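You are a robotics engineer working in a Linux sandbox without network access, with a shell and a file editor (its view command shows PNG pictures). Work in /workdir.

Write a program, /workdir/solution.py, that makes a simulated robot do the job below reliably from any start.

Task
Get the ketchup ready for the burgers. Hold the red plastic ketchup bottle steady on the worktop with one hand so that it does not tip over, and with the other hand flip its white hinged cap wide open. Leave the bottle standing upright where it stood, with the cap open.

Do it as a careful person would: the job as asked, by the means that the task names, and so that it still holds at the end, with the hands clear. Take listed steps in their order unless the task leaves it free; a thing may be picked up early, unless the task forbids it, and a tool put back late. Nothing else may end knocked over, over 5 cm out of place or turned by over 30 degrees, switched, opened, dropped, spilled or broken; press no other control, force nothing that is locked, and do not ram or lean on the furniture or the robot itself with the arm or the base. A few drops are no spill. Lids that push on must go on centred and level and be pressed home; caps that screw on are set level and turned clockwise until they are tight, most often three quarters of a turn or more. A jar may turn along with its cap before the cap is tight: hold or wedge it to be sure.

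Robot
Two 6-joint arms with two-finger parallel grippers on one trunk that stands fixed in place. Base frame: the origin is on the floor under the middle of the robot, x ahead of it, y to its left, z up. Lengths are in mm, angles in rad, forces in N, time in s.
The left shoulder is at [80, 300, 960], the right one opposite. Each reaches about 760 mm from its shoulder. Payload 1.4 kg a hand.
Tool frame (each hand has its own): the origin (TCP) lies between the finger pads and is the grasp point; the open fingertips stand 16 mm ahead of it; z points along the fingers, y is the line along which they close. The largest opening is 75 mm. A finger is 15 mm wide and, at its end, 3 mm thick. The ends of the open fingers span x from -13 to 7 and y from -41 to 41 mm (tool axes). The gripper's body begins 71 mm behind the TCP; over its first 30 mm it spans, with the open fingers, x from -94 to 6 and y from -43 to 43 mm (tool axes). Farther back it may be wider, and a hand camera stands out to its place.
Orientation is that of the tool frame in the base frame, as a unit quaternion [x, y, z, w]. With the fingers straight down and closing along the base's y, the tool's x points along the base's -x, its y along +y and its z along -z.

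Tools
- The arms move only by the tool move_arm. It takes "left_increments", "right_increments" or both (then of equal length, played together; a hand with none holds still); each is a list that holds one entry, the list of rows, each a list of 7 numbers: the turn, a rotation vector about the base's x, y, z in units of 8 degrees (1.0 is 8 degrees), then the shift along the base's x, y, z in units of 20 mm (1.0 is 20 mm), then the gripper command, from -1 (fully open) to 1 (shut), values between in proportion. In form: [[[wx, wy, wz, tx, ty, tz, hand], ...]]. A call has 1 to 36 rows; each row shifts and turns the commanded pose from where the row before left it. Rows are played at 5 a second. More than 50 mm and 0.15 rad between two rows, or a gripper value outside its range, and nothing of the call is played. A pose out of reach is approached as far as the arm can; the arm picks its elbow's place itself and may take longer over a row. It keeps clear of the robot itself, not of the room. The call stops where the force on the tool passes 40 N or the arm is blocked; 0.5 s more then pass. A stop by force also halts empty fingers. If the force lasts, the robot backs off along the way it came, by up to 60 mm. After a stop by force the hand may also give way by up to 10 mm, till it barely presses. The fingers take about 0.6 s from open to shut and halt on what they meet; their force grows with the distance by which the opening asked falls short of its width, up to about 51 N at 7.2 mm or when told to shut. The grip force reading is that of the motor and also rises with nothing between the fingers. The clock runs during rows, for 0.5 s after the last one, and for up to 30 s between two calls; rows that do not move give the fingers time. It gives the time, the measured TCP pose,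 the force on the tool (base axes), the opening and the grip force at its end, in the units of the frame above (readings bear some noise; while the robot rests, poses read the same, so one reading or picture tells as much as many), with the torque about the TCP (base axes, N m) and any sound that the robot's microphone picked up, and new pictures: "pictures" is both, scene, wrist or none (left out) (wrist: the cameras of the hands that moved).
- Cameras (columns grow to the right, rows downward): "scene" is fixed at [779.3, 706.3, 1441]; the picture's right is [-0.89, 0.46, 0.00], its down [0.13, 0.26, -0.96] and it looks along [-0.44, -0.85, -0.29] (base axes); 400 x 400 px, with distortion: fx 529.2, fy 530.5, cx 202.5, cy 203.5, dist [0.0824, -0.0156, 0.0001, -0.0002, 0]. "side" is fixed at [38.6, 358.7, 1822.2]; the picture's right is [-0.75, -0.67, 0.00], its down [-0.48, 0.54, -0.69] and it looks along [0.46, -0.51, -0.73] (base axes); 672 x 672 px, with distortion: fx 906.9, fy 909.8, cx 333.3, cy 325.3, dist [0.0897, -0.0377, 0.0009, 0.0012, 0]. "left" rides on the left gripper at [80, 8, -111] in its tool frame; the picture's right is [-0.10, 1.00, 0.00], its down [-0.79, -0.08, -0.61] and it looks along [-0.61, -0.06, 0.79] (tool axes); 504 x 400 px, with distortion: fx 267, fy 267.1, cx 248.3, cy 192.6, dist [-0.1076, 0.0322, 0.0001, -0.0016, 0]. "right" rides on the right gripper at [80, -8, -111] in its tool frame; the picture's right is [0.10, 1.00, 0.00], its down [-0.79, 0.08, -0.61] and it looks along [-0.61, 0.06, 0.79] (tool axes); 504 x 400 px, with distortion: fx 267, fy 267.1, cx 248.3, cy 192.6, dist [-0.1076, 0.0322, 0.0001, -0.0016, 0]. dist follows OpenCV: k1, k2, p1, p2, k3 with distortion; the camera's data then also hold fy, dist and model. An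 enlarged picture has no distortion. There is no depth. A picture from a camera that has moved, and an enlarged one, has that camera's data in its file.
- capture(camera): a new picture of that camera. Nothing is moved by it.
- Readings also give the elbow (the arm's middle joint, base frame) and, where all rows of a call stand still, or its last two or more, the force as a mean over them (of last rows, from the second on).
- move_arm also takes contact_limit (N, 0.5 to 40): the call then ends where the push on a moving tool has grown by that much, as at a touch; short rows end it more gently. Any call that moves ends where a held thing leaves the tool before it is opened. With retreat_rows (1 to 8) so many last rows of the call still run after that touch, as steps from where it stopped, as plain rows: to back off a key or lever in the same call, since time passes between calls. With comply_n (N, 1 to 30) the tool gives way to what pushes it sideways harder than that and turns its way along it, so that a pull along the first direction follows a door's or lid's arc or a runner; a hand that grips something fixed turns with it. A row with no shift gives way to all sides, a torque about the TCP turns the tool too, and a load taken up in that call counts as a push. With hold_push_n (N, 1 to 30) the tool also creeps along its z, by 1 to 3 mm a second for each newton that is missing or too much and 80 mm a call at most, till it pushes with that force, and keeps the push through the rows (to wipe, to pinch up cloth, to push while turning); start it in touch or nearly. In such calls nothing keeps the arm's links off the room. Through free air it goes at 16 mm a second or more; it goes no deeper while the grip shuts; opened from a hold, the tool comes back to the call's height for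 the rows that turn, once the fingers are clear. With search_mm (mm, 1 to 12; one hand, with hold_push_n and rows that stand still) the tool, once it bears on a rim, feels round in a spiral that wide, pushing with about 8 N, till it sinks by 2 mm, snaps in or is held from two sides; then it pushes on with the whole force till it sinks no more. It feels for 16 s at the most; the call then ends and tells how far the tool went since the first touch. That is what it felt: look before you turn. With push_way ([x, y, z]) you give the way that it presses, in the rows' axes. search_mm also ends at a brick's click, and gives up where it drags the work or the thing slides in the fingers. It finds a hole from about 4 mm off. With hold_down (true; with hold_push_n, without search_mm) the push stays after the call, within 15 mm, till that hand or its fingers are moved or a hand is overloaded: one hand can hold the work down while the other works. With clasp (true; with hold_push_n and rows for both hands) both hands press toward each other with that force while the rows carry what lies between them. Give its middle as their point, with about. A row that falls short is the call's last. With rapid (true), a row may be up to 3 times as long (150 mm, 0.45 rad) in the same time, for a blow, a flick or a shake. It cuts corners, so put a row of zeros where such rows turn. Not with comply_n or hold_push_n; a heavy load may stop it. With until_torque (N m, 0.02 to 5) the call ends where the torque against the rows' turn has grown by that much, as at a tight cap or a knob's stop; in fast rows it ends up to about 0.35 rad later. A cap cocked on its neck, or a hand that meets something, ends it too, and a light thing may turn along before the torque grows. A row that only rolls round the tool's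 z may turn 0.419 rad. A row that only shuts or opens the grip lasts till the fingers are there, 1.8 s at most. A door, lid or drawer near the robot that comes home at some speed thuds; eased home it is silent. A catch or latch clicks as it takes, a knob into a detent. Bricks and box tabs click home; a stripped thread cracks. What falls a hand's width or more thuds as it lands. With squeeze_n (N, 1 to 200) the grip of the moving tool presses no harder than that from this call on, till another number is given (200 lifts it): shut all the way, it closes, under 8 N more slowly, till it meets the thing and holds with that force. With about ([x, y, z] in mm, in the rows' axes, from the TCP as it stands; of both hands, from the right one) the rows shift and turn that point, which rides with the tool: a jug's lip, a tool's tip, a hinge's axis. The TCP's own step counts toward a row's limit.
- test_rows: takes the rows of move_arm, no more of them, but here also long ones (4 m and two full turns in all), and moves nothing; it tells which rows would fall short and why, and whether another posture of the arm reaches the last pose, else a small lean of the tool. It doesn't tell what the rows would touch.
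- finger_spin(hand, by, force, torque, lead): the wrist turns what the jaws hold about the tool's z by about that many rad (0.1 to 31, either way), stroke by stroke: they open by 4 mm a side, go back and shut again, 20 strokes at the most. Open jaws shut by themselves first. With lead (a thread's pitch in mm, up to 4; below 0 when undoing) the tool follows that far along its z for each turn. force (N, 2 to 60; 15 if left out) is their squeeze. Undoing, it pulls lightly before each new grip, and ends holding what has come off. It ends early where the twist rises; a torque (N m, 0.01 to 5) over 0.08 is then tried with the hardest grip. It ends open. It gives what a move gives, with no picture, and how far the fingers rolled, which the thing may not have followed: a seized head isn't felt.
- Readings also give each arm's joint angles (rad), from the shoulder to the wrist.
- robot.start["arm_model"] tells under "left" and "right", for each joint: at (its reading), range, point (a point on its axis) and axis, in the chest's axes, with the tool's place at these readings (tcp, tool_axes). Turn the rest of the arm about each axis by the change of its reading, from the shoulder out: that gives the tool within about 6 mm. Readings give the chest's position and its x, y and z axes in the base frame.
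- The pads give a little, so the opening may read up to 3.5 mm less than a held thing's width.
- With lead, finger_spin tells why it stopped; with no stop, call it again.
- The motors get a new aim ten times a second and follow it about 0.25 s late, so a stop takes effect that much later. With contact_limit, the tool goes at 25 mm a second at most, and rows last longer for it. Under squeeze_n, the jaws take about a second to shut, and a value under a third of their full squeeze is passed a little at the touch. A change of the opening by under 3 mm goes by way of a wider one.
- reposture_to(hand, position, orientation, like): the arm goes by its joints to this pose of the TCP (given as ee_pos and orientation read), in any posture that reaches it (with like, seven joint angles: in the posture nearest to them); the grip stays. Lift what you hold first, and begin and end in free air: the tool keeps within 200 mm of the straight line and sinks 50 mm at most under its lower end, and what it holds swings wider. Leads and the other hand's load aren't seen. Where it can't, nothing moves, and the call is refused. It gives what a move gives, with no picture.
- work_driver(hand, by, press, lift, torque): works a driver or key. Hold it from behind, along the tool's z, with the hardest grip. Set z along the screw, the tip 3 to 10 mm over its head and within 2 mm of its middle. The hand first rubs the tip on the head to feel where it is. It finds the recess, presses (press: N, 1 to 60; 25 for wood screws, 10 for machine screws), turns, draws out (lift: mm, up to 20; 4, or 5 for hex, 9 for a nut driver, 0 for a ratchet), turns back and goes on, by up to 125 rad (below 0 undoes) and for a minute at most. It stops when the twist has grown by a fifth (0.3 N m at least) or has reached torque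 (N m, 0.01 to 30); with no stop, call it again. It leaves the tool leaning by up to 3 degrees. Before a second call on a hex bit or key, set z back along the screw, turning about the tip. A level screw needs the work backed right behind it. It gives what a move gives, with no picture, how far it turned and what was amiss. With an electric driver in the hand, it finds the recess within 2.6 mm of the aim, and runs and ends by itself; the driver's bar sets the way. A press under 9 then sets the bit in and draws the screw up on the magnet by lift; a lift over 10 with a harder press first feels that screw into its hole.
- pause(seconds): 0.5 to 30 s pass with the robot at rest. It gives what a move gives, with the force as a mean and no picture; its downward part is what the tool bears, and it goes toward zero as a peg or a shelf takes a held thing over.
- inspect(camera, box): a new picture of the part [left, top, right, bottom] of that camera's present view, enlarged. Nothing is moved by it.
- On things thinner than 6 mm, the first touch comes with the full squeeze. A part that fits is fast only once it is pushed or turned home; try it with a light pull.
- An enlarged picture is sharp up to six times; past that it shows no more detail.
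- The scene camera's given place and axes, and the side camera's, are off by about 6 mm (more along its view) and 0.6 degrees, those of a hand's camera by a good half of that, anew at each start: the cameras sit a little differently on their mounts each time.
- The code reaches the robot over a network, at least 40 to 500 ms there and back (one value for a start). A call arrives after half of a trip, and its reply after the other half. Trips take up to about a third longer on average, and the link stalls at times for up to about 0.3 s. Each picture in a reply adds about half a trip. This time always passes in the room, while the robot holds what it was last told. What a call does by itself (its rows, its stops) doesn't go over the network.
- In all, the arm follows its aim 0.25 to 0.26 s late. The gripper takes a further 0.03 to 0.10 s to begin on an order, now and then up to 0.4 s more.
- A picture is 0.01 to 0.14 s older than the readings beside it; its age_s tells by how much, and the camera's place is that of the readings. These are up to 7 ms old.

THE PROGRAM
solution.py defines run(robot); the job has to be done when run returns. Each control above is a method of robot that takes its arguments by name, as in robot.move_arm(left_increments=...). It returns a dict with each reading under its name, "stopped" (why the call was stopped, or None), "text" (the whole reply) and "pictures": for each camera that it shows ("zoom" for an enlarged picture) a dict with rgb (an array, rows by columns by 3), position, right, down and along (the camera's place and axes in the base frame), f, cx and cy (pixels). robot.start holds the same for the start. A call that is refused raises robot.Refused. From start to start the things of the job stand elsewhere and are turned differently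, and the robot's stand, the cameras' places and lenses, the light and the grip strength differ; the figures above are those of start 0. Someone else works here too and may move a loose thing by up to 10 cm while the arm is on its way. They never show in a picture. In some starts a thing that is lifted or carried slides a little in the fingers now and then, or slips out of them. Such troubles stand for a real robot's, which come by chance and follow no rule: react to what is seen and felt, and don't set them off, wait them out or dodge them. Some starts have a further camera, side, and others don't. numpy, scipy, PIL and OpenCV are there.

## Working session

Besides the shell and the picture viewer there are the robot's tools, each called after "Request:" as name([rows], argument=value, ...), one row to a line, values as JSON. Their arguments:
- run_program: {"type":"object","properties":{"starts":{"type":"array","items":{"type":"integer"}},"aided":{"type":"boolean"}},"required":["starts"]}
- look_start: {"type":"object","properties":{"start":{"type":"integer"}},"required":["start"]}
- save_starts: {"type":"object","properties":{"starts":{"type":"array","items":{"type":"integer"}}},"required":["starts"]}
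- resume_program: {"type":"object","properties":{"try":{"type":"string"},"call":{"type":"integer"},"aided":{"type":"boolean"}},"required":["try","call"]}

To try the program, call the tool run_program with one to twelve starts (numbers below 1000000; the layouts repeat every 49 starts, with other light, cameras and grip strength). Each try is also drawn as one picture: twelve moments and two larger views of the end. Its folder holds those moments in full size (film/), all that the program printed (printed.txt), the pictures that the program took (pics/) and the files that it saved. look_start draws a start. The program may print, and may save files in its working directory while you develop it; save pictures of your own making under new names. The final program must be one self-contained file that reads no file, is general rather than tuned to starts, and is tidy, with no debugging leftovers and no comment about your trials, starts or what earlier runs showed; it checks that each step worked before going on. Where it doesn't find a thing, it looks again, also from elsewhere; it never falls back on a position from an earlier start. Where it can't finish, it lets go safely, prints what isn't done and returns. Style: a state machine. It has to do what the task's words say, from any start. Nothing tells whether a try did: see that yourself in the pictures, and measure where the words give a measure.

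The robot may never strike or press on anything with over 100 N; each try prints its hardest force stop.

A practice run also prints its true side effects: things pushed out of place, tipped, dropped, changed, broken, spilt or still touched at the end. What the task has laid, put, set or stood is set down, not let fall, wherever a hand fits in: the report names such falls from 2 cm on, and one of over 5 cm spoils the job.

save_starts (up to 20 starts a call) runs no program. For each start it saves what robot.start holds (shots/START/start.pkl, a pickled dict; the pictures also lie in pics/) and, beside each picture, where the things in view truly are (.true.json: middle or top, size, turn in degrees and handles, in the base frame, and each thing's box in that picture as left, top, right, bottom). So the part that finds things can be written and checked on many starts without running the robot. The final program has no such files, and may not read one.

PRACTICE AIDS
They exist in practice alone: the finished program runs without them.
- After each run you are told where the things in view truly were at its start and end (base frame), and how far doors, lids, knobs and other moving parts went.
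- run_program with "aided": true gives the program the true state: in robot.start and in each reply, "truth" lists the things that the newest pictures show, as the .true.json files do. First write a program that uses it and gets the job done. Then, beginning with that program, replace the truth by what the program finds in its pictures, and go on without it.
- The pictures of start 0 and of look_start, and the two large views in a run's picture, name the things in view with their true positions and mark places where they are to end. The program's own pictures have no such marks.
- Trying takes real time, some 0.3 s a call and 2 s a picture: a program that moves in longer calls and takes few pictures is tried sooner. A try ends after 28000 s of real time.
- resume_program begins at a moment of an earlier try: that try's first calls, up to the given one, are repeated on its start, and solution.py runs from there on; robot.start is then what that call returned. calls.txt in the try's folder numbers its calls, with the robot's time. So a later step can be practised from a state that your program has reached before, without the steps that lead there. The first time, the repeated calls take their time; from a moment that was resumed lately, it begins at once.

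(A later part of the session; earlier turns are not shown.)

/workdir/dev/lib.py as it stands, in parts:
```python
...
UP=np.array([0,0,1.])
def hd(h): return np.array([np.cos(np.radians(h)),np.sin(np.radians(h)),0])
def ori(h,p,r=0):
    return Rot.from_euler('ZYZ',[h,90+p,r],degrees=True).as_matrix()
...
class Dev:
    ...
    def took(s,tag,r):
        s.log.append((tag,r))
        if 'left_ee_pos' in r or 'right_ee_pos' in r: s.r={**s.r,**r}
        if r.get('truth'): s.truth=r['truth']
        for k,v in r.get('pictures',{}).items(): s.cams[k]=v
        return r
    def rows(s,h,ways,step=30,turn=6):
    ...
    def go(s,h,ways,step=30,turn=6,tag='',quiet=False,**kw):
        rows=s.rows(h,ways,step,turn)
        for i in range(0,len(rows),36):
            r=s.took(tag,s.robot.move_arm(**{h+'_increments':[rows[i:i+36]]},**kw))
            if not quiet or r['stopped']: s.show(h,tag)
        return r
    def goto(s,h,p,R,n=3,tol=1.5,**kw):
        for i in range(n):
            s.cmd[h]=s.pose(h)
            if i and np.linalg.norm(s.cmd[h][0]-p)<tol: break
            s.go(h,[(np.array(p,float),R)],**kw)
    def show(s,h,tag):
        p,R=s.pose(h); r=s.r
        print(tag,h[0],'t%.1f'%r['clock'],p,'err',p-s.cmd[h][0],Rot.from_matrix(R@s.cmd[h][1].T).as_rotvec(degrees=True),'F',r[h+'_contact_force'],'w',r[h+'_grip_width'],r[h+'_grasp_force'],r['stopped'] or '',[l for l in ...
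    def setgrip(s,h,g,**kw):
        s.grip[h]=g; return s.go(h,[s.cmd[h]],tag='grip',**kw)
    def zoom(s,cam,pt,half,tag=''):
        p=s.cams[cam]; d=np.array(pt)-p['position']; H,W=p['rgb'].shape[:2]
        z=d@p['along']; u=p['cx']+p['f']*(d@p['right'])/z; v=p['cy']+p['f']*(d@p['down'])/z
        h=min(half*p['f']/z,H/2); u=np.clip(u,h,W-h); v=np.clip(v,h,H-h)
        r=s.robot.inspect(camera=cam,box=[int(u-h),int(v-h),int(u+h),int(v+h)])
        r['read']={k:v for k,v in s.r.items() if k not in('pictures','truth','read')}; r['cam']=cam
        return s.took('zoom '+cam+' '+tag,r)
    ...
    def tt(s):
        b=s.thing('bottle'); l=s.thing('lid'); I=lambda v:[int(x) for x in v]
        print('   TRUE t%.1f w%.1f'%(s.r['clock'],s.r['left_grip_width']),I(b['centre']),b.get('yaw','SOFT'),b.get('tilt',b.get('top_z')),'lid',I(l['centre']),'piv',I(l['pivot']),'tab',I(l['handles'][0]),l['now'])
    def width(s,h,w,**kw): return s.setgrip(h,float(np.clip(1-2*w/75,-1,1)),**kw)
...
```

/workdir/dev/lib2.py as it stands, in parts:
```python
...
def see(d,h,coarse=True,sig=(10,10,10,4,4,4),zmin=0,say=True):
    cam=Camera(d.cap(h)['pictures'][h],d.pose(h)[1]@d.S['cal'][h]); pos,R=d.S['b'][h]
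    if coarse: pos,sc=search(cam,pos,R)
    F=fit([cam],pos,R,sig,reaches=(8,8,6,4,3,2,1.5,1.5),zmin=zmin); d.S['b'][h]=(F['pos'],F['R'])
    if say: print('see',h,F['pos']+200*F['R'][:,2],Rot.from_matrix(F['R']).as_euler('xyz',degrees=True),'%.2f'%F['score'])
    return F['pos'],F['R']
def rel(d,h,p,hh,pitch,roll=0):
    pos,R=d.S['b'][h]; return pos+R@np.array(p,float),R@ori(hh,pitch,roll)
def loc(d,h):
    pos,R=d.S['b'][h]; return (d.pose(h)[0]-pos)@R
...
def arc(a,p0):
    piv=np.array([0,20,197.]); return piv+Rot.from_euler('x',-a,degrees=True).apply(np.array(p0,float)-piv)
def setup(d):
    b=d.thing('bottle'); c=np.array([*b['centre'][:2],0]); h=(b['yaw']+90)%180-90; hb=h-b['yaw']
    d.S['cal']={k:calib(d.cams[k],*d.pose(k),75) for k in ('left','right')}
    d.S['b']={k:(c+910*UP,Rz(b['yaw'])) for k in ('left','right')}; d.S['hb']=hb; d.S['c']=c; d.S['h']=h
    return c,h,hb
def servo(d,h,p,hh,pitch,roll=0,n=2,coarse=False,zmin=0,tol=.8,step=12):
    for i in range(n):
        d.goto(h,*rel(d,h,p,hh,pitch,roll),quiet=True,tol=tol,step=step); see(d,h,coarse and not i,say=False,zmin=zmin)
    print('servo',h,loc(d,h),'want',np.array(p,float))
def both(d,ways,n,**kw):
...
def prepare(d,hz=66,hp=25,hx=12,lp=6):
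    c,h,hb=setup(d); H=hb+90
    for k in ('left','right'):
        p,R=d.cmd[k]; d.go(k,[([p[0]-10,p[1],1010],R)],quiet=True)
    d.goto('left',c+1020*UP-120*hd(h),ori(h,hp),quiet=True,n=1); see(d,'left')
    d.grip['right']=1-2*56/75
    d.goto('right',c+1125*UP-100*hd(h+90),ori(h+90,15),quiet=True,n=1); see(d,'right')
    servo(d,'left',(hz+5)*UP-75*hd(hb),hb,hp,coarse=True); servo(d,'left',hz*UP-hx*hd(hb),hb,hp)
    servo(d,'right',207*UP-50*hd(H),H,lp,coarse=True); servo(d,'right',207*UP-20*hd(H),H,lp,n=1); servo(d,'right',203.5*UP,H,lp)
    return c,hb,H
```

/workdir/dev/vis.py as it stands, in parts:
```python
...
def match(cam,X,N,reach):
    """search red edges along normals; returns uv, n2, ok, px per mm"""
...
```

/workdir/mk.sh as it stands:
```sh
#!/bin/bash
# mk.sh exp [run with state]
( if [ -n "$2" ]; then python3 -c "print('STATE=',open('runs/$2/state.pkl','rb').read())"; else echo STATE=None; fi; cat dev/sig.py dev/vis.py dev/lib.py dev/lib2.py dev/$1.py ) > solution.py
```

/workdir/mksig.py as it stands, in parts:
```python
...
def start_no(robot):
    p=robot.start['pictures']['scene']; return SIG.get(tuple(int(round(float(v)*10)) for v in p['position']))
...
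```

View /workdir/pics/a.png

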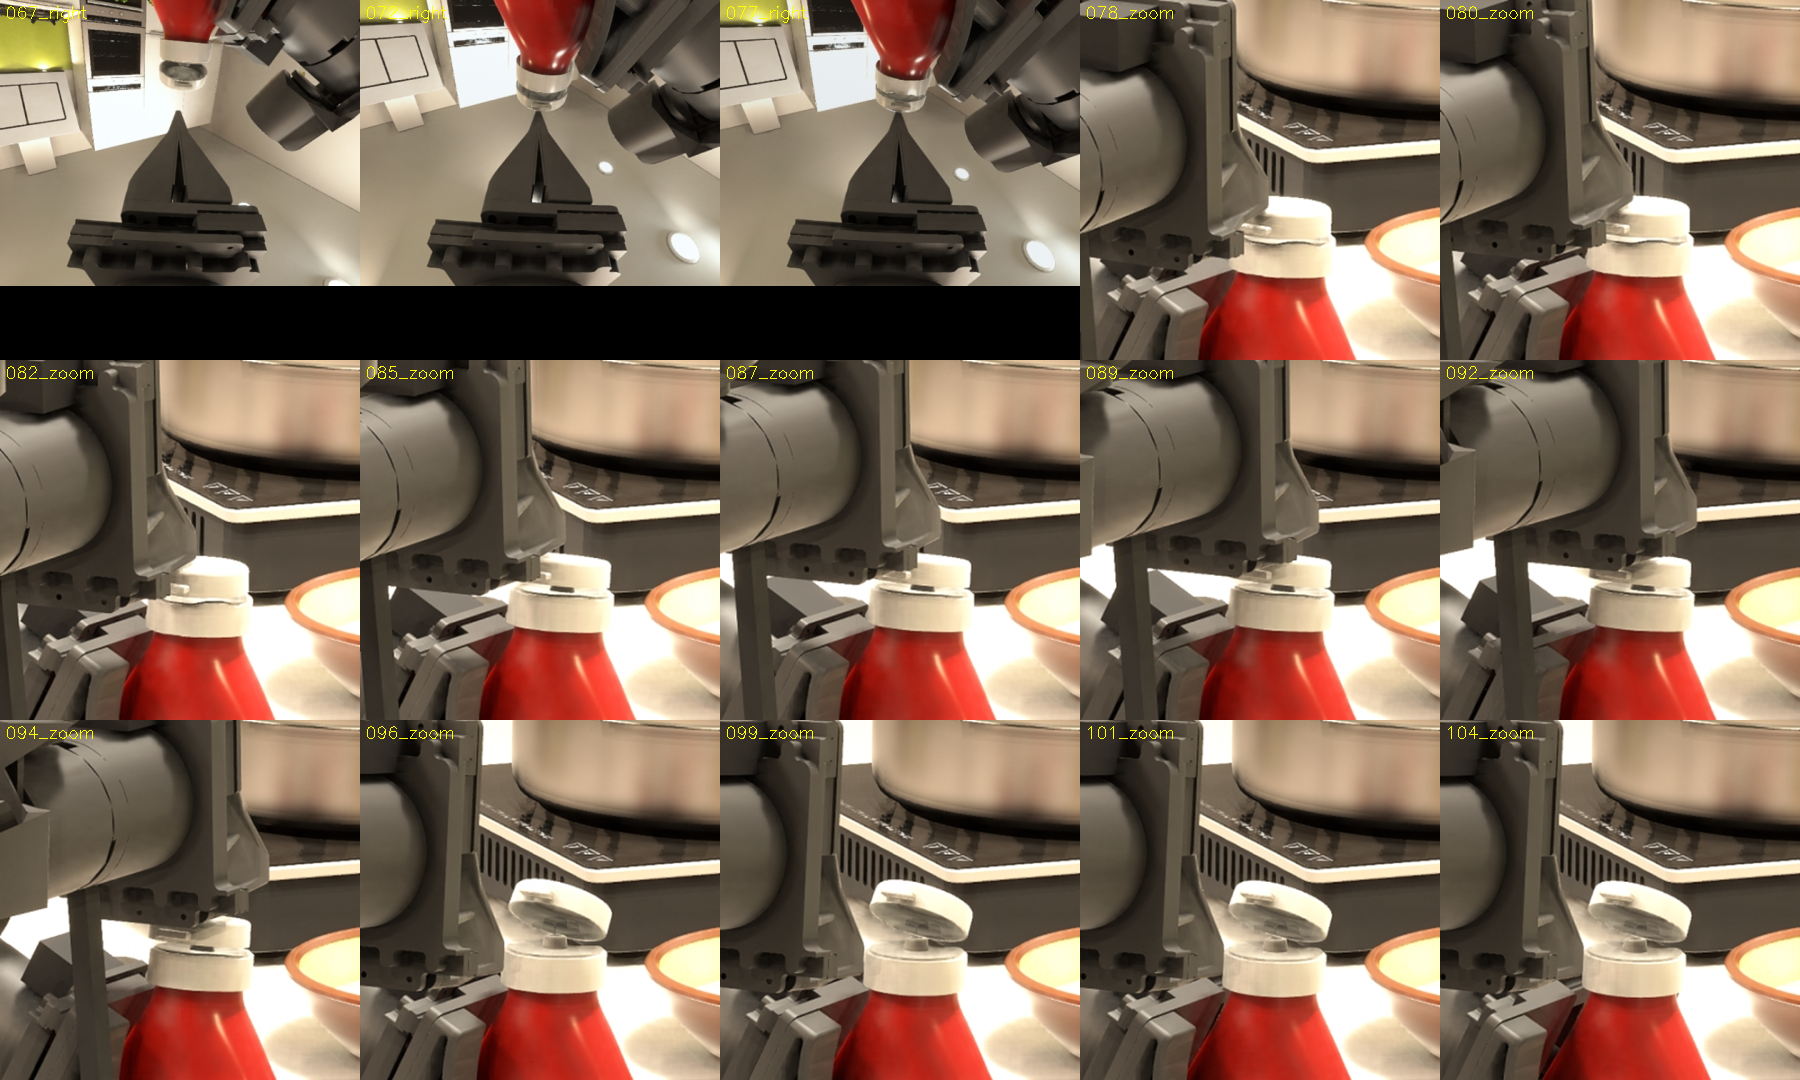

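```bash
cd /workdir && python3 - <<'E'
import pickle,glob,re,collections
L=pickle.load(open('/workdir/runs/024_start75/out.pkl','rb'))
for t,r in L:
    if 'clock' in r and 78<r['clock']<80 and 'right_ee_pos' in r: print(r['text'],'\n')
for t,r in L:
    if 'right_ee_pos' in r: print(t,r['clock'],r['right_ee_pos'],r['right_joint angles'],r['right_contact_force'],r['right_wrist_torque'],r['left_wrist_torque'],[x['now'] for x in r.get('truth',[]) if 'now' in x])
C=collections.Counter()
for f in glob.glob('/workdir/runs/0[12]*/out.pkl'):
    for t,r in pickle.load(open(f,'rb')):
        for l in r.get('text','').split('\n'):
            if not re.match(r'(left_|right_|clock|chest)',l): C[re.sub(r'[-\d.]+','#',l)[:300]]+=1
for k,v in C.most_common(): print(v,k)
E
```

```text
clock: 79.4
left_ee_pos: [541.3, 52.6, 989.5]
left_orientation: [0.378, 0.739, -0.248, 0.5]
left_contact_force: [-1.2, -0.2, 0.3]
left_wrist_torque: [0.2, 0.14, 0.02]
left_grip_width: 43.0
left_grasp_force: 25.8
left_joint angles: [0.33, 0.375, 0.0, 1.758, -0.101, 1.016, -0.267]
left_elbow: [168.2, 261.5, 1206.0]
right_ee_pos: [516.8, 26.1, 1110.7]
right_orientation: [-0.243, 0.718, 0.203, 0.62]
right_contact_force: [3.7, 2.3, 0.8]
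right_wrist_torque: [0.12, -0.11, 0.01]
right_grip_width: 0.0
right_grasp_force: 39.3
right_joint angles: [0.613, 0.227, 0.0, 1.693, -0.199, 1.539, -0.016]
right_elbow: [125.2, -250.3, 1215.1]
right joints allow a turn about the tool's z of: [2.094, -1.92]
chest position: [-0.1, 0.1, 960.0]
chest axes: [[1.0, 0.0, 0.0001], [0.0, 1.0, 0.0], [-0.0001, 0.0, 1.0]] 

start 54.1 [572.0, 53.7, 1127.5] [0.579, 0.494, 0.0, 1.215, 0.063, 1.485, 0.037] [-1.0, -0.4, -1.2] [0.06, -0.1, 0.02] [0.03, 0.03, 0.06] [18.9]
 55.4 [527.6, 18.3, 1147.2] [0.567, 0.265, 0.0, 1.449, 0.065, 1.473, 0.035] [5.6, 4.4, 2.7] [0.11, -0.05, -0.03] [0.03, 0.06, 0.0] [21.0]
 57.3 [535.9, 26.1, 1128.8] [0.576, 0.262, 0.0, 1.747, -0.469, 1.497, 0.044] [2.7, 1.8, 2.8] [-0.1, 0.13, 0.01] [0.0, 0.15, -0.03] [15.1]
 58.4 [534.8, 28.3, 1126.2] [0.581, 0.265, 0.0, 1.759, -0.49, 1.499, 0.044] [-0.5, 0.1, 2.3] [-0.1, 0.05, -0.03] [-0.1, 0.05, 0.01] [12.2]
 59.5 [536.5, 30.3, 1123.2] [0.583, 0.278, 0.0, 1.752, -0.492, 1.503, 0.047] [-8.4, -4.7, 0.8] [0.14, -0.24, -0.08] [-0.16, -0.02, -0.06] [8.7]
 60.8 [537.3, 32.6, 1122.6] [0.59, 0.284, 0.0, 1.733, -0.468, 1.51, 0.024] [-4.9, -4.3, 3.2] [-0.11, 0.28, 0.03] [-0.12, 0.09, -0.05] [8.0]
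 61.9 [537.2, 32.6, 1119.8] [0.59, 0.286, 0.0, 1.733, -0.459, 1.51, 0.019] [-5.4, -4.0, 2.7] [-0.04, 0.11, 0.0] [-0.19, -0.05, 0.0] [4.5]
 63.0 [538.1, 31.4, 1116.8] [0.586, 0.288, 0.0, 1.737, -0.457, 1.51, 0.019] [-3.9, -2.5, 4.6] [-0.22, 0.24, -0.02] [-0.27, 0.07, -0.1] [0.9]
 65.4 [542.7, 41.3, 1118.0] [0.607, 0.321, 0.0, 1.691, -0.449, 1.536, -0.012] [-0.6, -1.6, 4.8] [-0.18, 0.34, 0.09] [-0.2, 0.19, 0.0] [1.7]
 67.2 [546.3, 45.5, 1118.1] [0.609, 0.342, 0.0, 1.641, -0.396, 1.538, -0.012] [-8.1, -4.5, 3.2] [0.27, -0.33, -0.01] [-0.16, 0.16, 0.03] [1.1]
 69.0 [553.0, 51.9, 1122.6] [0.613, 0.374, 0.0, 1.576, -0.36, 1.539, -0.012] [-5.6, -4.1, 3.4] [0.08, -0.06, -0.03] [-0.21, 0.15, -0.05] [7.5]
 71.2 [563.8, 60.5, 1122.7] [0.614, 0.429, 0.0, 1.482, -0.307, 1.541, -0.012] [-4.3, -3.6, 2.3] [-0.13, 0.24, -0.03] [-0.09, 0.22, -0.02] [7.7]
 73.5 [575.6, 69.2, 1122.5] [0.614, 0.49, 0.0, 1.389, -0.269, 1.541, -0.012] [-7.2, -5.2, 3.9] [-0.1, 0.2, -0.02] [-0.09, 0.17, -0.01] [7.5]
 75.6 [586.9, 77.7, 1121.9] [0.616, 0.55, 0.0, 1.297, -0.234, 1.543, -0.012] [-4.9, -4.0, 1.1] [-0.09, 0.19, 0.03] [-0.05, 0.2, 0.04] [7.7]
 77.4 [595.2, 83.2, 1121.8] [0.616, 0.593, 0.0, 1.239, -0.227, 1.545, -0.014] [-10.2, -7.7, 2.3] [-0.19, 0.36, -0.02] [-0.11, 0.17, 0.02] [7.0]
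 79.4 [516.8, 26.1, 1110.7] [0.613, 0.227, 0.0, 1.693, -0.199, 1.539, -0.016] [3.7, 2.3, 0.8] [0.12, -0.11, 0.01] [0.2, 0.14, 0.02] [32.1]
grip 80.8 [516.0, 25.2, 1107.7] [0.613, 0.227, 0.0, 1.693, -0.187, 1.539, -0.016] [1.7, 0.9, 1.1] [0.11, -0.09, 0.01] [0.01, 0.05, -0.02] [32.2]
grip 82.3 [516.0, 25.2, 1107.6] [0.613, 0.227, 0.0, 1.693, -0.185, 1.539, -0.016] [2.7, 0.9, 0.9] [0.07, -0.09, 0.01] [-0.01, 0.04, -0.05] [32.2]
grip 83.7 [515.9, 25.2, 1107.5] [0.613, 0.227, 0.0, 1.693, -0.185, 1.539, -0.016] [2.3, 1.0, 0.9] [0.1, -0.09, 0.01] [0.0, 0.03, -0.07] [32.2]
p 85.5 [515.9, 25.2, 1107.3] [0.613, 0.227, 0.0, 1.693, -0.185, 1.539, -0.016] [2.3, 1.6, 0.6] [0.08, -0.08, 0.03] [-0.01, 0.05, -0.08] [32.2]
p 87.4 [515.8, 25.2, 1107.2] [0.613, 0.227, 0.0, 1.693, -0.185, 1.539, -0.016] [1.9, 1.8, 0.0] [0.06, -0.1, 0.01] [-0.03, 0.06, -0.01] [32.2]
p 89.5 [515.6, 25.6, 1107.1] [0.613, 0.227, 0.0, 1.693, -0.185, 1.539, -0.016] [2.0, 0.5, 1.0] [0.05, -0.08, 0.0] [-0.03, 0.05, -0.06] [32.2]
p 91.5 [515.6, 25.6, 1106.9] [0.613, 0.227, 0.0, 1.693, -0.185, 1.539, -0.016] [1.0, 1.7, 0.0] [0.08, -0.09, 0.03] [-0.01, 0.05, -0.05] [32.2]
335 right joints allow a turn about the tool's z of: [#, #]
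188 # times; it has an f, cx and cy of its own
188 left joints allow a turn about the tool's z of: [#, #]
156 taken
9 stopped in row # (right hand): the held thing left the tool; the commanded pose is now the measured one
1 heard: click
```

```bash
cd /workdir && sed -i "s/servo(d,'right',207\*UP-20\*hd(H),H,lp,n=1); servo(d,'right',203.5\*UP,H,lp)/servo(d,'right',207*UP-20*hd(H),H,lp,n=1); d.goto('right',*rel(d,'right',204*UP,H,lp),quiet=True,tol=.8,n=4,step=12); print(loc(d,'right'))/" dev/lib2.py && cat > dev/g6.py <<'E'
def exp(d):
    V=start_no(d.robot)//49; print('V',V)
    c,hb,H=prepare(d,lp=3); cc=c+1115*UP
    def look(): d.zoom('scene',cc,70); d.tt(); print('      loc',loc(d,'right'),d.r['right_grip_width'],d.r['right_contact_force'])
    p0=loc(d,'right'); look()
    if V<4:
        d.setgrip('right',1,squeeze_n=15 if V==3 else 200); dn=[20,35,50,0][V]
        if dn: d.go('right',[rel(d,'right',p0-dn*UP,H,3)],step=10)
        look(); d.setgrip('left',1,squeeze_n=30); look()
        if d.r['right_grip_width']>30:
            p,R=rel(d,'right',arc(16,p0),H,3+16); both(d,{'right':(p-dn*UP,R)},2); look()
    elif V==4:
        d.setgrip('right',1,squeeze_n=200); d.width('left',58)
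        p,R=rel(d,'right',arc(16,p0),H,3+16); rr=d.rows('right',[d.cmd['right']]*1+[(p,R)],turn=8.1); d.grip['left']=1-2*40/75
        d.took('',d.robot.move_arm(right_increments=[rr],left_increments=[d.rows('left',[d.cmd['left']]*len(rr))])); d.show('right',''); look()
    else:
        d.width('right',50); d.setgrip('left',1,squeeze_n=30); look()
        p,R=rel(d,'right',p0,H,3+24); d.grip['right']=1
        both(d,{'right':(p,R)},3,squeeze_n=200); look()
E
./mk.sh g6
```

```text
(no output)
```

Request:
run_program(starts=[26,75,124,173,222,271], aided=true)

```text
start 26: the program ran to its end; ended at 36 s after 41 calls; force stops 0; side effects: ketchup is still touched; picture: runs/025_start26/film.png
truly, at the start (base frame, mm): tomato ketchup bottle middle [561.0, 55.0, 1008.0], turned -53.0 degrees; tomato ketchup bottle flip lid middle [561.0, 55.0, 1110.0], turned to -0.0 degrees (shut 0.0, open 150.0); kitchen roll middle [478.0, -417.0, 1025.0], turned -60.0 degrees; dish brush middle [450.0, -625.0, 930.0], turned -78.0 degrees; bun top middle [731.0, 282.0, 931.0]; serving platter middle [732.0, 225.0, 920.0], turned -90.0 degrees; tongs middle [668.0, 566.0, 925.0], turned 92.0 degrees; bun top middle [731.0, 169.0, 931.0]
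truly, at the end (base frame, mm): tomato ketchup bottle middle [557.0, 51.0, 1009.0]; tomato ketchup bottle flip lid middle [553.0, 46.0, 1109.0], turned to -0.0 degrees (shut 0.0, open 150.0); bun top middle [731.0, 169.0, 931.0]; serving platter middle [732.0, 225.0, 920.0], turned -90.0 degrees; bun top middle [731.0, 282.0, 931.0]; mayonnaise tub middle [878.0, -197.0, 946.0], turned -90.0 degrees
truly, parts that move: tomato ketchup bottle flip lid turns from 0 (shut) to 150 (open) degrees: -0 at the start, -0 to -0 on the way, -0 at the end
V 0
see left [ 549.1   54.4 1131. ] [  2.1  -3.2 -53.4] 0.81
see right [ 563.9   56.4 1105.5] [  0.7   2.8 -52.9] 0.99
servo left [-74.7   0.2  69.7] want [-75.   0.  71.]
servo left [-11.8   0.4  66.7] want [-12.   0.  66.]
servo right [  0.5 -46.9 211. ] want [ -0. -50. 207.]
servo right [  0.2 -17.1 206.2] want [ -0. -20. 207.]
[  0.2   0.4 205.2]
   TRUE t31.7 w75.0 [561, 55, 1008] -53.0 0 lid [561, 55, 1110] piv [577, 67, 1107] tab [543, 42, 1107] -0.0
      loc [  0.2   0.4 205.2] 56.1 [-0.3, -0.7, 0.5]
grip r t33.2 [ 568.9   55.4 1117.5] err [-0.   0.5  1.1] [ 0.3 -0.1  0.1] F [-0.5, -1.2, 1.5] w 37.7 59.1  
 r t34.2 [ 569.2   55.7 1116.9] err [-0.3 -0.3 19.3] [ 1.3 -1.7  0. ] F [0.0, -0.4, 3.5] w 37.7 59.1  
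   TRUE t34.2 w75.0 [561, 55, 1008] -53.0 0 lid [561, 55, 1110] piv [577, 67, 1107] tab [544, 42, 1107] -0.0
      loc [ -0.5   0.7 204.5] 37.7 [0.0, -0.4, 3.5]
grip l t36.3 [546.3  55.8 992.5] err [-0.6 -2.1 -1.6] [ 0.8 -0.9 -1.2] F [-2.2, 1.5, -0.7] w 44.0 22.2  
   TRUE t36.3 w44.0 [557, 50, 1009] SOFT 1121.0 lid [553, 45, 1109] piv [569, 57, 1107] tab [535, 33, 1104] -0.0
      loc [ -2.7   3.2 214.1] 0.0 [-1.4, -0.5, 3.1]

start 75: the program ran to its end; ended at 45 s after 43 calls; force stops 0; side effects: ketchup is still touched; picture: runs/025_start75/film.png
truly, at the start (base frame, mm): tomato ketchup bottle middle [561.0, 55.0, 1008.0], turned -53.0 degrees; tomato ketchup bottle flip lid middle [561.0, 55.0, 1110.0], turned to -0.0 degrees (shut 0.0, open 150.0); kitchen roll middle [478.0, -417.0, 1025.0], turned -60.0 degrees; dish brush middle [450.0, -625.0, 930.0], turned -78.0 degrees; bun top middle [731.0, 282.0, 931.0]; serving platter middle [732.0, 225.0, 920.0], turned -90.0 degrees; tongs middle [668.0, 566.0, 925.0], turned 92.0 degrees; bun top middle [731.0, 169.0, 931.0]
truly, at the end (base frame, mm): tomato ketchup bottle middle [557.0, 50.0, 1008.0]; tomato ketchup bottle flip lid middle [552.0, 45.0, 1109.0], turned to 0.0 degrees (shut 0.0, open 150.0); bun top middle [731.0, 169.0, 931.0]; serving platter middle [732.0, 225.0, 920.0], turned -90.0 degrees; bun top middle [731.0, 282.0, 931.0]; mayonnaise tub middle [878.0, -197.0, 946.0], turned -90.0 degrees
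truly, parts that move: tomato ketchup bottle flip lid turns from 0 (shut) to 150 (open) degrees: -0 at the start, -0 to -0 on the way, 0 at the end
V 1
see left [ 549.2   55.3 1131.2] [  2.3  -3.6 -53.1] 0.94
see right [ 562.9   55.8 1106. ] [  0.6   2.7 -52.9] 0.99
servo left [-75.7   1.4  70.2] want [-75.   0.  71.]
servo left [-11.1   1.   65.2] want [-12.   0.  66.]
servo right [ -0.7 -48.3 207.5] want [ -0. -50. 207.]
servo right [ -0.6 -17.7 207.5] want [ -0. -20. 207.]
[ -0.1   1.1 205.8]
   TRUE t39.1 w74.9 [561, 55, 1008] -53.0 0 lid [561, 55, 1110] piv [577, 67, 1107] tab [543, 42, 1107] -0.0
      loc [ -0.1   1.1 205.8] 56.0 [0.0, -0.1, 0.6]
grip r t40.5 [ 569.4   55.  1117.9] err [0.7 0.7 1.8] [ 0.3 -0.1 -0. ] F [0.5, 0.4, 1.0] w 37.9 59.0  
 r t42.0 [ 568.8   55.7 1116.5] err [-0.8 -1.2 33.5] [ 2.5 -3.4  0. ] F [0.4, -0.4, 4.5] w 37.9 58.9  
   TRUE t42.0 w74.9 [561, 55, 1008] -53.0 0 lid [560, 55, 1110] piv [576, 68, 1107] tab [543, 42, 1107] -0.0
      loc [ -1.    0.9 204.4] 37.9 [0.4, -0.4, 4.5]
grip l t44.9 [546.7  58.  989.9] err [-0.5 -1.7 -4. ] [ 2.1 -1.9 -1.5] F [0.9, -0.1, 0.3] w 43.3 25.5 stopped in row 1 (right hand): the held thing left the tool; the commanded pose is now the measured one 
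   TRUE t44.9 w43.3 [557, 50, 1008] SOFT 1111.0 lid [552, 45, 1109] piv [569, 57, 1107] tab [535, 33, 1104] 0.0
      loc [ -2.1   3.3 212.4] 0.0 [-0.6, 0.6, 0.1]

start 124: the program ran to its end; ended at 40 s after 43 calls; force stops 0; side effects: ketchup is still touched; picture: runs/025_start124/film.png
truly, at the start (base frame, mm): tomato ketchup bottle middle [561.0, 55.0, 1008.0], turned -53.0 degrees; tomato ketchup bottle flip lid middle [561.0, 55.0, 1110.0], turned to -0.0 degrees (shut 0.0, open 150.0); kitchen roll middle [478.0, -417.0, 1025.0], turned -60.0 degrees; bun top middle [731.0, 282.0, 931.0]; serving platter middle [732.0, 225.0, 920.0], turned -90.0 degrees; tongs middle [668.0, 566.0, 925.0], turned 92.0 degrees; bun top middle [731.0, 169.0, 931.0]
truly, at the end (base frame, mm): tomato ketchup bottle middle [559.0, 52.0, 1009.0]; tomato ketchup bottle flip lid middle [555.0, 47.0, 1109.0], turned to -0.0 degrees (shut 0.0, open 150.0); bun top middle [731.0, 169.0, 931.0]; serving platter middle [732.0, 225.0, 920.0], turned -90.0 degrees; bun top middle [731.0, 282.0, 931.0]; mayonnaise tub middle [878.0, -197.0, 946.0], turned -90.0 degrees
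truly, parts that move: tomato ketchup bottle flip lid turns from 0 (shut) to 150 (open) degrees: -0 at the start, -0 to -0 on the way, -0 at the end
V 2
see left [ 549.4   56.1 1132. ] [  1.8  -3.8 -53.1] 0.85
see right [ 562.3   54.2 1106.4] [ -0.2   2.8 -53. ] 1.00
servo left [-75.6   0.8  70.4] want [-75.   0.  71.]
servo left [-13.4   0.5  64.1] want [-12.   0.  66.]
servo right [  0.8 -48.4 209.1] want [ -0. -50. 207.]
servo right [  1.5 -18.3 206.2] want [ -0. -20. 207.]
[ -0.4  -0.2 202.1]
   TRUE t34.5 w74.9 [561, 55, 1008] -53.0 0 lid [561, 55, 1110] piv [577, 67, 1107] tab [543, 42, 1107] -0.0
      loc [ -0.4  -0.2 202.1] 56.0 [-4.0, -3.7, -2.4]
grip r t36.1 [ 567.5   55.9 1114.4] err [-0.4  0.5 -1.4] [-0.2  0.4 -0.2] F [-2.3, -1.9, 0.1] w 38.0 58.8  
 r t37.9 [ 569.4   57.9 1112.5] err [ 2.8 -0.  48.4] [ 3.7 -5.2 -0.5] F [0.0, -0.9, 6.5] w 38.0 59.1  
   TRUE t37.9 w74.9 [562, 57, 1008] -53.0 0 lid [562, 57, 1110] piv [578, 69, 1107] tab [545, 44, 1107] -0.0
      loc [ -0.9   2.7 200.6] 38.0 [0.0, -0.9, 6.5]
grip l t39.9 [546.5  60.4 990.8] err [-0.7  0.6 -3.3] [ 0.8 -0.4 -0.4] F [2.5, -1.3, 1.5] w 45.1 18.5 stopped in row 1 (right hand): the held thing left the tool; the commanded pose is now the measured one 
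   TRUE t39.9 w45.1 [559, 52, 1009] SOFT 1115.0 lid [555, 47, 1109] piv [571, 59, 1107] tab [537, 35, 1104] -0.0
      loc [ -2.2   4.8 225.2] 0.2 [1.8, 0.8, 1.7]

start 173: the program ran to its end; ended at 47 s after 42 calls; force stops 0; side effects: ketchup is still touched; picture: runs/025_start173/film.png
truly, at the start (base frame, mm): tomato ketchup bottle middle [561.0, 55.0, 1008.0], turned -53.0 degrees; tomato ketchup bottle flip lid middle [561.0, 55.0, 1110.0], turned to -0.0 degrees (shut 0.0, open 150.0); kitchen roll middle [478.0, -417.0, 1025.0], turned -60.0 degrees; dish brush middle [450.0, -625.0, 930.0], turned -78.0 degrees; bun top middle [731.0, 282.0, 931.0]; serving platter middle [732.0, 225.0, 920.0], turned -90.0 degrees; tongs middle [668.0, 566.0, 925.0], turned 92.0 degrees; bun top middle [731.0, 169.0, 931.0]
truly, at the end (base frame, mm): tomato ketchup bottle middle [560.0, 53.0, 1009.0]; tomato ketchup bottle flip lid middle [558.0, 51.0, 1110.0], turned to -0.0 degrees (shut 0.0, open 150.0); bun top middle [731.0, 169.0, 931.0]; serving platter middle [732.0, 225.0, 920.0], turned -90.0 degrees; bun top middle [731.0, 282.0, 931.0]; mayonnaise tub middle [878.0, -197.0, 946.0], turned -90.0 degrees
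truly, parts that move: tomato ketchup bottle flip lid turns from 0 (shut) to 150 (open) degrees: -0 at the start, -0 to -0 on the way, -0 at the end
V 3
see left [ 549.2   55.8 1131.1] [  2.2  -3.8 -52.8] 0.83
see right [ 562.8   56.7 1106.2] [  0.9   2.4 -52.9] 1.00
servo left [-75.3   0.2  70.8] want [-75.   0.  71.]
servo left [-13.6  -1.   61.6] want [-12.   0.  66.]
servo right [ -1.8 -43.2 212.8] want [ -0. -50. 207.]
servo right [ -1.2 -15.7 207.5] want [ -0. -20. 207.]
[  0.4   0.2 205.5]
   TRUE t41.2 w75.1 [561, 55, 1008] -53.0 0 lid [561, 55, 1110] piv [577, 67, 1107] tab [543, 42, 1107] -0.0
      loc [  0.4   0.2 205.5] 56.0 [-0.5, 0.3, 1.1]
grip r t44.0 [ 570.    52.2 1118.2] err [ 0.6 -0.6  1.3] [ 0.1  0.  -0.1] F [0.1, 0.4, 1.4] w 38.3 15.7  
   TRUE t44.0 w75.1 [561, 55, 1008] -53.0 0 lid [561, 55, 1110] piv [577, 67, 1107] tab [544, 42, 1107] -0.0
      loc [  0.8   0.2 205.3] 38.3 [0.1, 0.4, 1.4]
grip l t46.3 [546.   59.4 991.1] err [-1.2  0.2 -3.1] [ 0.3  0.3 -0.2] F [0.7, -0.1, 0.2] w 45.4 18.7 stopped in row 1 (right hand): the held thing left the tool; the commanded pose is now the measured one 
   TRUE t46.3 w45.4 [560, 53, 1009] SOFT 1126.0 lid [558, 52, 1110] piv [575, 64, 1106] tab [541, 39, 1106] -0.0
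      loc [ -0.2   0.8 208.2] 27.4 [-3.5, -1.7, 0.2]

start 222: the program ran to its end; ended at 45 s after 41 calls; force stops 0; side effects: ketchup is still touched; picture: runs/025_start222/film.png
truly, at the start (base frame, mm): tomato ketchup bottle middle [561.0, 55.0, 1008.0], turned -53.0 degrees; tomato ketchup bottle flip lid middle [561.0, 55.0, 1110.0], turned to -0.0 degrees (shut 0.0, open 150.0); kitchen roll middle [478.0, -417.0, 1025.0], turned -60.0 degrees; dish brush middle [450.0, -625.0, 930.0], turned -78.0 degrees; bun top middle [731.0, 282.0, 931.0]; serving platter middle [732.0, 225.0, 920.0], turned -90.0 degrees; tongs middle [668.0, 566.0, 925.0], turned 92.0 degrees; bun top middle [731.0, 169.0, 931.0]
truly, at the end (base frame, mm): tomato ketchup bottle middle [559.0, 52.0, 1009.0]; tomato ketchup bottle flip lid middle [556.0, 49.0, 1109.0], turned to -0.0 degrees (shut 0.0, open 150.0); bun top middle [731.0, 169.0, 931.0]; serving platter middle [732.0, 225.0, 920.0], turned -90.0 degrees; bun top middle [731.0, 282.0, 931.0]; mayonnaise tub middle [878.0, -197.0, 946.0], turned -90.0 degrees
truly, parts that move: tomato ketchup bottle flip lid turns from 0 (shut) to 150 (open) degrees: -0 at the start, -0 to 0.2 on the way, -0 at the end
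V 4
see left [ 549.5   54.8 1130.2] [  2.2  -3.2 -53.2] 0.87
see right [ 562.2   56.  1106.1] [  0.2   2.4 -52.7] 1.00
servo left [-75.7  -1.1  68.4] want [-75.   0.  71.]
servo left [-10.9  -1.7  63.1] want [-12.   0.  66.]
servo right [  0.3 -48.9 206.4] want [ -0. -50. 207.]
servo right [  0.9 -17.7 206.2] want [ -0. -20. 207.]
[  0.3  -0.5 203.8]
   TRUE t40.2 w75.1 [561, 55, 1008] -53.0 0 lid [561, 55, 1110] piv [577, 67, 1107] tab [543, 42, 1107] -0.0
      loc [  0.3  -0.5 203.8] 55.8 [-3.8, -3.2, -1.8]
grip r t42.3 [ 569.9   55.3 1117.9] err [ 0.1 -0.1 -0.3] [-0.   0.1 -0. ] F [-2.7, -2.7, -0.5] w 37.7 59.0  
grip l t43.4 [546.2  57.9 990.4] err [-1.3 -0.6 -3.8] [ 0.   0.5 -0.1] F [0.3, -0.4, 0.0] w 57.8 0.1  
 r t44.6 [ 571.1   57.  1129.8] err [-0.8  0.2  6.1] [ 11.  -14.7  -0.2] F [1.2, 0.6, -0.1] w 0.0 45.3 stopped in row 2 (right hand): the held thing left the tool; the commanded pose is now the measured one 
   TRUE t44.6 w42.2 [559, 52, 1009] SOFT 1122.0 lid [557, 50, 1109] piv [574, 62, 1106] tab [540, 37, 1105] 0.2
      loc [ -0.5   1.7 215.4] 0.0 [1.2, 0.6, -0.1]

start 271: the program ran to its end; ended at 41 s after 43 calls; force stops 0; side effects: ketchup is still touched; picture: runs/025_start271/film.png
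truly, at the start (base frame, mm): tomato ketchup bottle middle [561.0, 55.0, 1008.0], turned -53.0 degrees; tomato ketchup bottle flip lid middle [561.0, 55.0, 1110.0], turned to -0.0 degrees (shut 0.0, open 150.0); kitchen roll middle [478.0, -417.0, 1025.0], turned -60.0 degrees; bun top middle [731.0, 282.0, 931.0]; serving platter middle [732.0, 225.0, 920.0], turned -90.0 degrees; tongs middle [668.0, 566.0, 925.0], turned 92.0 degrees; bun top middle [731.0, 169.0, 931.0]
truly, at the end (base frame, mm): tomato ketchup bottle middle [560.0, 53.0, 1009.0]; tomato ketchup bottle flip lid middle [558.0, 50.0, 1109.0], turned to 0.1 degrees (shut 0.0, open 150.0); bun top middle [731.0, 169.0, 931.0]; serving platter middle [732.0, 225.0, 920.0], turned -90.0 degrees; bun top middle [731.0, 282.0, 931.0]; mayonnaise tub middle [878.0, -197.0, 946.0], turned -90.0 degrees
truly, parts that move: tomato ketchup bottle flip lid turns from 0 (shut) to 150 (open) degrees: -0 at the start, -0 to 0.1 on the way, 0.1 at the end
V 5
see left [ 547.7   56.3 1131.5] [  2.4  -3.8 -52.9] 0.92
see right [ 563.3   56.2 1105.9] [  0.8   2.7 -52.9] 0.99
servo left [-75.6  -1.   65.4] want [-75.   0.  71.]
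servo left [-11.6  -0.6  67.2] want [-12.   0.  66.]
servo right [ -0.7 -43.1 212.1] want [ -0. -50. 207.]
servo right [ -2.8 -14.3 206.8] want [ -0. -20. 207.]
[  0.6   0.8 205. ]
   TRUE t35.7 w75.1 [561, 55, 1008] -53.0 0 lid [561, 55, 1110] piv [577, 67, 1107] tab [543, 42, 1107] -0.0
      loc [  0.6   0.8 205. ] 56.1 [-2.2, 0.4, -0.3]
grip r t36.7 [ 570.2   53.7 1118.1] err [0.8 0.3 0.7] [ 0.2  0.1 -0.1] F [-0.6, 0.4, 0.6] w 49.9 0.0  
grip l t38.9 [547.9  58.2 996.2] err [ 1.9 -1.   1.5] [ 0.3 -0.9 -0.3] F [-2.1, 0.0, 3.1] w 43.5 25.2  
   TRUE t38.9 w43.5 [559, 53, 1009] SOFT 1125.0 lid [557, 50, 1109] piv [573, 62, 1106] tab [540, 37, 1105] -0.0
      loc [  0.3   0.8 204.5] 49.9 [-0.2, -0.1, 0.9]
both r t40.8 [ 572.5   54.  1122.6] err [2.1 0.7 4.1] [ 0.7 -0.9 -0.2] F [-6.4, -2.9, -3.7] w 0.0 42.7  
   TRUE t40.8 w42.8 [560, 53, 1009] SOFT 1124.0 lid [558, 50, 1109] piv [574, 62, 1106] tab [540, 38, 1105] -0.0
      loc [  1.2   3.3 209. ] 0.0 [-6.4, -2.9, -3.7]
```

```bash
cd /workdir && grep -l click runs/*/printed.txt; grep -B3 -A3 click runs/02*/printed.txt | cut -c1-220; python3 - <<'E'
import pickle
for n in ('023_start26','023_start75','023_start124','023_start173'):
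  L=pickle.load(open(f'/workdir/runs/{n}/out.pkl','rb')); print(n)
  for t,r in L:
    if t in('both','grip'): print(t,r['clock'],r['right_contact_force'],r['right_wrist_torque'],[x['now'] for x in r.get('truth',[]) if 'now' in x],r.get('heard'))
E
cat > dev/g7.py <<'E'
def exp(d):
    V=start_no(d.robot)//49; print('V',V)
    c,h,hb=setup(d); H=hb+90; hz,hp,hx=66,25,12; cc=c+1115*UP
    for k in ('left','right'):
        p,R=d.cmd[k]; d.go(k,[([p[0]-10,p[1],1010],R)],quiet=True)
    d.goto('left',c+1020*UP-120*hd(h),ori(h,hp),quiet=True,n=1); see(d,'left')
    d.grip['right']=1-2*52/75 if V in(1,2) else 1
    d.goto('right',c+1125*UP-100*hd(h+90),ori(h+90,15),quiet=True,n=1); see(d,'right')
    servo(d,'left',(hz+5)*UP-75*hd(hb),hb,hp,coarse=True,n=1); servo(d,'left',hz*UP-hx*hd(hb),hb,hp)
    def look(): d.zoom('scene',cc,70); d.tt(); print('      loc',loc(d,'right'),d.r['right_grip_width'],d.r['right_contact_force'])
    def to(y,z,p=3,**kw): d.goto('right',*rel(d,'right',[0,y,z],H,p),quiet=True,tol=.8,n=4,step=12,**kw)
    if V==0:
        d.setgrip('left',1,squeeze_n=200); look()
        p,R=d.cmd['left']; d.go('left',[(p-60*UP,R)]); look(); return
    if V==2:
        servo(d,'right',[0,-50,207],H,3,coarse=True); to(0,204); p0=loc(d,'right')
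        d.setgrip('right',1,squeeze_n=200)
        d.go('right',[d.cmd['right']]*20,hold_push_n=20,push_way=[0,0,-1],hold_down=True); print(d.r['text'][-300:]); look()
        d.setgrip('left',1,squeeze_n=30); look()
        if d.r['right_grip_width']>25:
            both(d,{'right':rel(d,'right',arc(20,p0),H,23)},1,rapid=True); look()
        return
    servo(d,'right',[0,-52,182],H,3,coarse=True)
    d.setgrip('left',1,squeeze_n=35); p,R=d.cmd['left']; d.go('left',[(p-50*UP,R)]); look()
    if V==1:
        to(-20,182); look(); d.setgrip('right',1,squeeze_n=25); look()
        for z in (210,240,270):
            d.go('right',[rel(d,'right',[0,-20,z],H,3)],step=10); look()
            if loc(d,'right')[2]>215: break
    if V in(3,4,5):
        y={3:-32,4:-32,5:-25}[V]
        d.go('right',[rel(d,'right',[0,y,178],H,3)],step=5); look()
        if V==4: both(d,{'right':rel(d,'right',[0,y,260],H,3)},1,rapid=True); look()
        else:
          for z in (200,220,240,260):
            d.go('right',[rel(d,'right',[0,y,z],H,3)],step=7); look()
            if loc(d,'right')[2]>215: break
E
./mk.sh g7
```

```text
023_start26
grip 34.5 [4.4, 3.4, 1.4] [-0.07, 0.08, -0.01] [-0.0] None
both 35.8 [-2.7, -1.9, 0.2] [0.14, -0.26, 0.02] [0.5] None
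both 37.3 [2.1, -0.1, 1.2] [0.02, -0.02, 0.0] [-0.0] None
grip 39.6 [1.4, 0.2, -0.2] [0.01, -0.06, -0.01] [0.0] None
023_start75
grip 43.6 [3.8, 3.7, 1.8] [-0.13, 0.1, -0.06] [-0.0] None
both 45.2 [-4.2, -3.3, 0.2] [0.18, -0.24, 0.03] [0.6] None
both 46.9 [-8.3, -5.1, 0.4] [0.2, -0.18, -0.01] [3.3] None
both 48.5 [-9.1, -5.0, -3.6] [0.07, -0.08, -0.02] [7.9] None
grip 50.1 [-0.2, 1.0, -0.1] [0.02, -0.03, 0.03] [16.9] None
023_start124
grip 38.2 [2.8, 2.0, 1.1] [-0.08, 0.03, -0.03] [0.0] None
both 39.5 [-5.0, -2.5, -0.1] [0.13, -0.1, -0.05] [0.3] None
both 40.9 [-8.8, -6.3, 0.2] [0.11, -0.18, -0.01] [4.0] None
both 42.2 [-6.0, -3.7, -3.6] [0.02, -0.12, 0.03] [8.5] None
both 43.6 [-8.3, -4.7, -2.0] [0.05, -0.1, -0.02] [12.5] None
both 44.9 [-8.3, -5.5, -4.9] [0.06, -0.06, -0.01] [16.4] None
both 46.2 [-10.2, -6.1, -5.7] [0.13, -0.07, -0.06] [20.4] None
grip 48.0 [0.2, -0.9, 0.3] [0.04, 0.0, 0.01] [20.0] None
023_start173
grip 46.5 [0.2, 0.9, 0.1] [0.12, -0.11, 0.0] [0.0] None
both 48.2 [-0.7, 0.6, 0.1] [0.08, -0.1, -0.02] [0.4] None
both 50.0 [-8.8, -5.3, -0.1] [0.08, -0.18, 0.04] [4.8] None
both 51.8 [-5.2, -2.8, -3.9] [0.06, -0.02, -0.03] [9.3] None
both 53.5 [-11.5, -8.0, -6.1] [0.11, -0.06, 0.02] [12.4] None
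both 55.2 [-4.9, -3.4, -3.6] [0.04, -0.02, -0.03] [16.7] None
both 57.0 [-9.8, -7.7, -7.7] [0.08, -0.09, -0.04] [20.5] None
both 58.8 [-2.9, -2.1, -1.2] [0.04, -0.04, -0.02] [22.8] None
both 60.5 [0.7, 0.9, 0.8] [0.05, -0.06, -0.02] [21.3] None
both 62.2 [-3.9, -2.6, -0.7] [0.12, -0.03, 0.0] [24.0] None
both 64.0 [-5.0, -3.1, -2.0] [0.04, -0.11, -0.01] [25.2] None
both 65.8 [-6.5, -3.4, -3.2] [0.06, -0.06, -0.01] [25.4] None
both 67.6 [0.7, 2.0, 2.5] [-0.04, 0.06, -0.03] [25.7] None
grip 69.8 [2.7, 1.5, 1.6] [-0.02, -0.04, 0.01] [22.6] None
```

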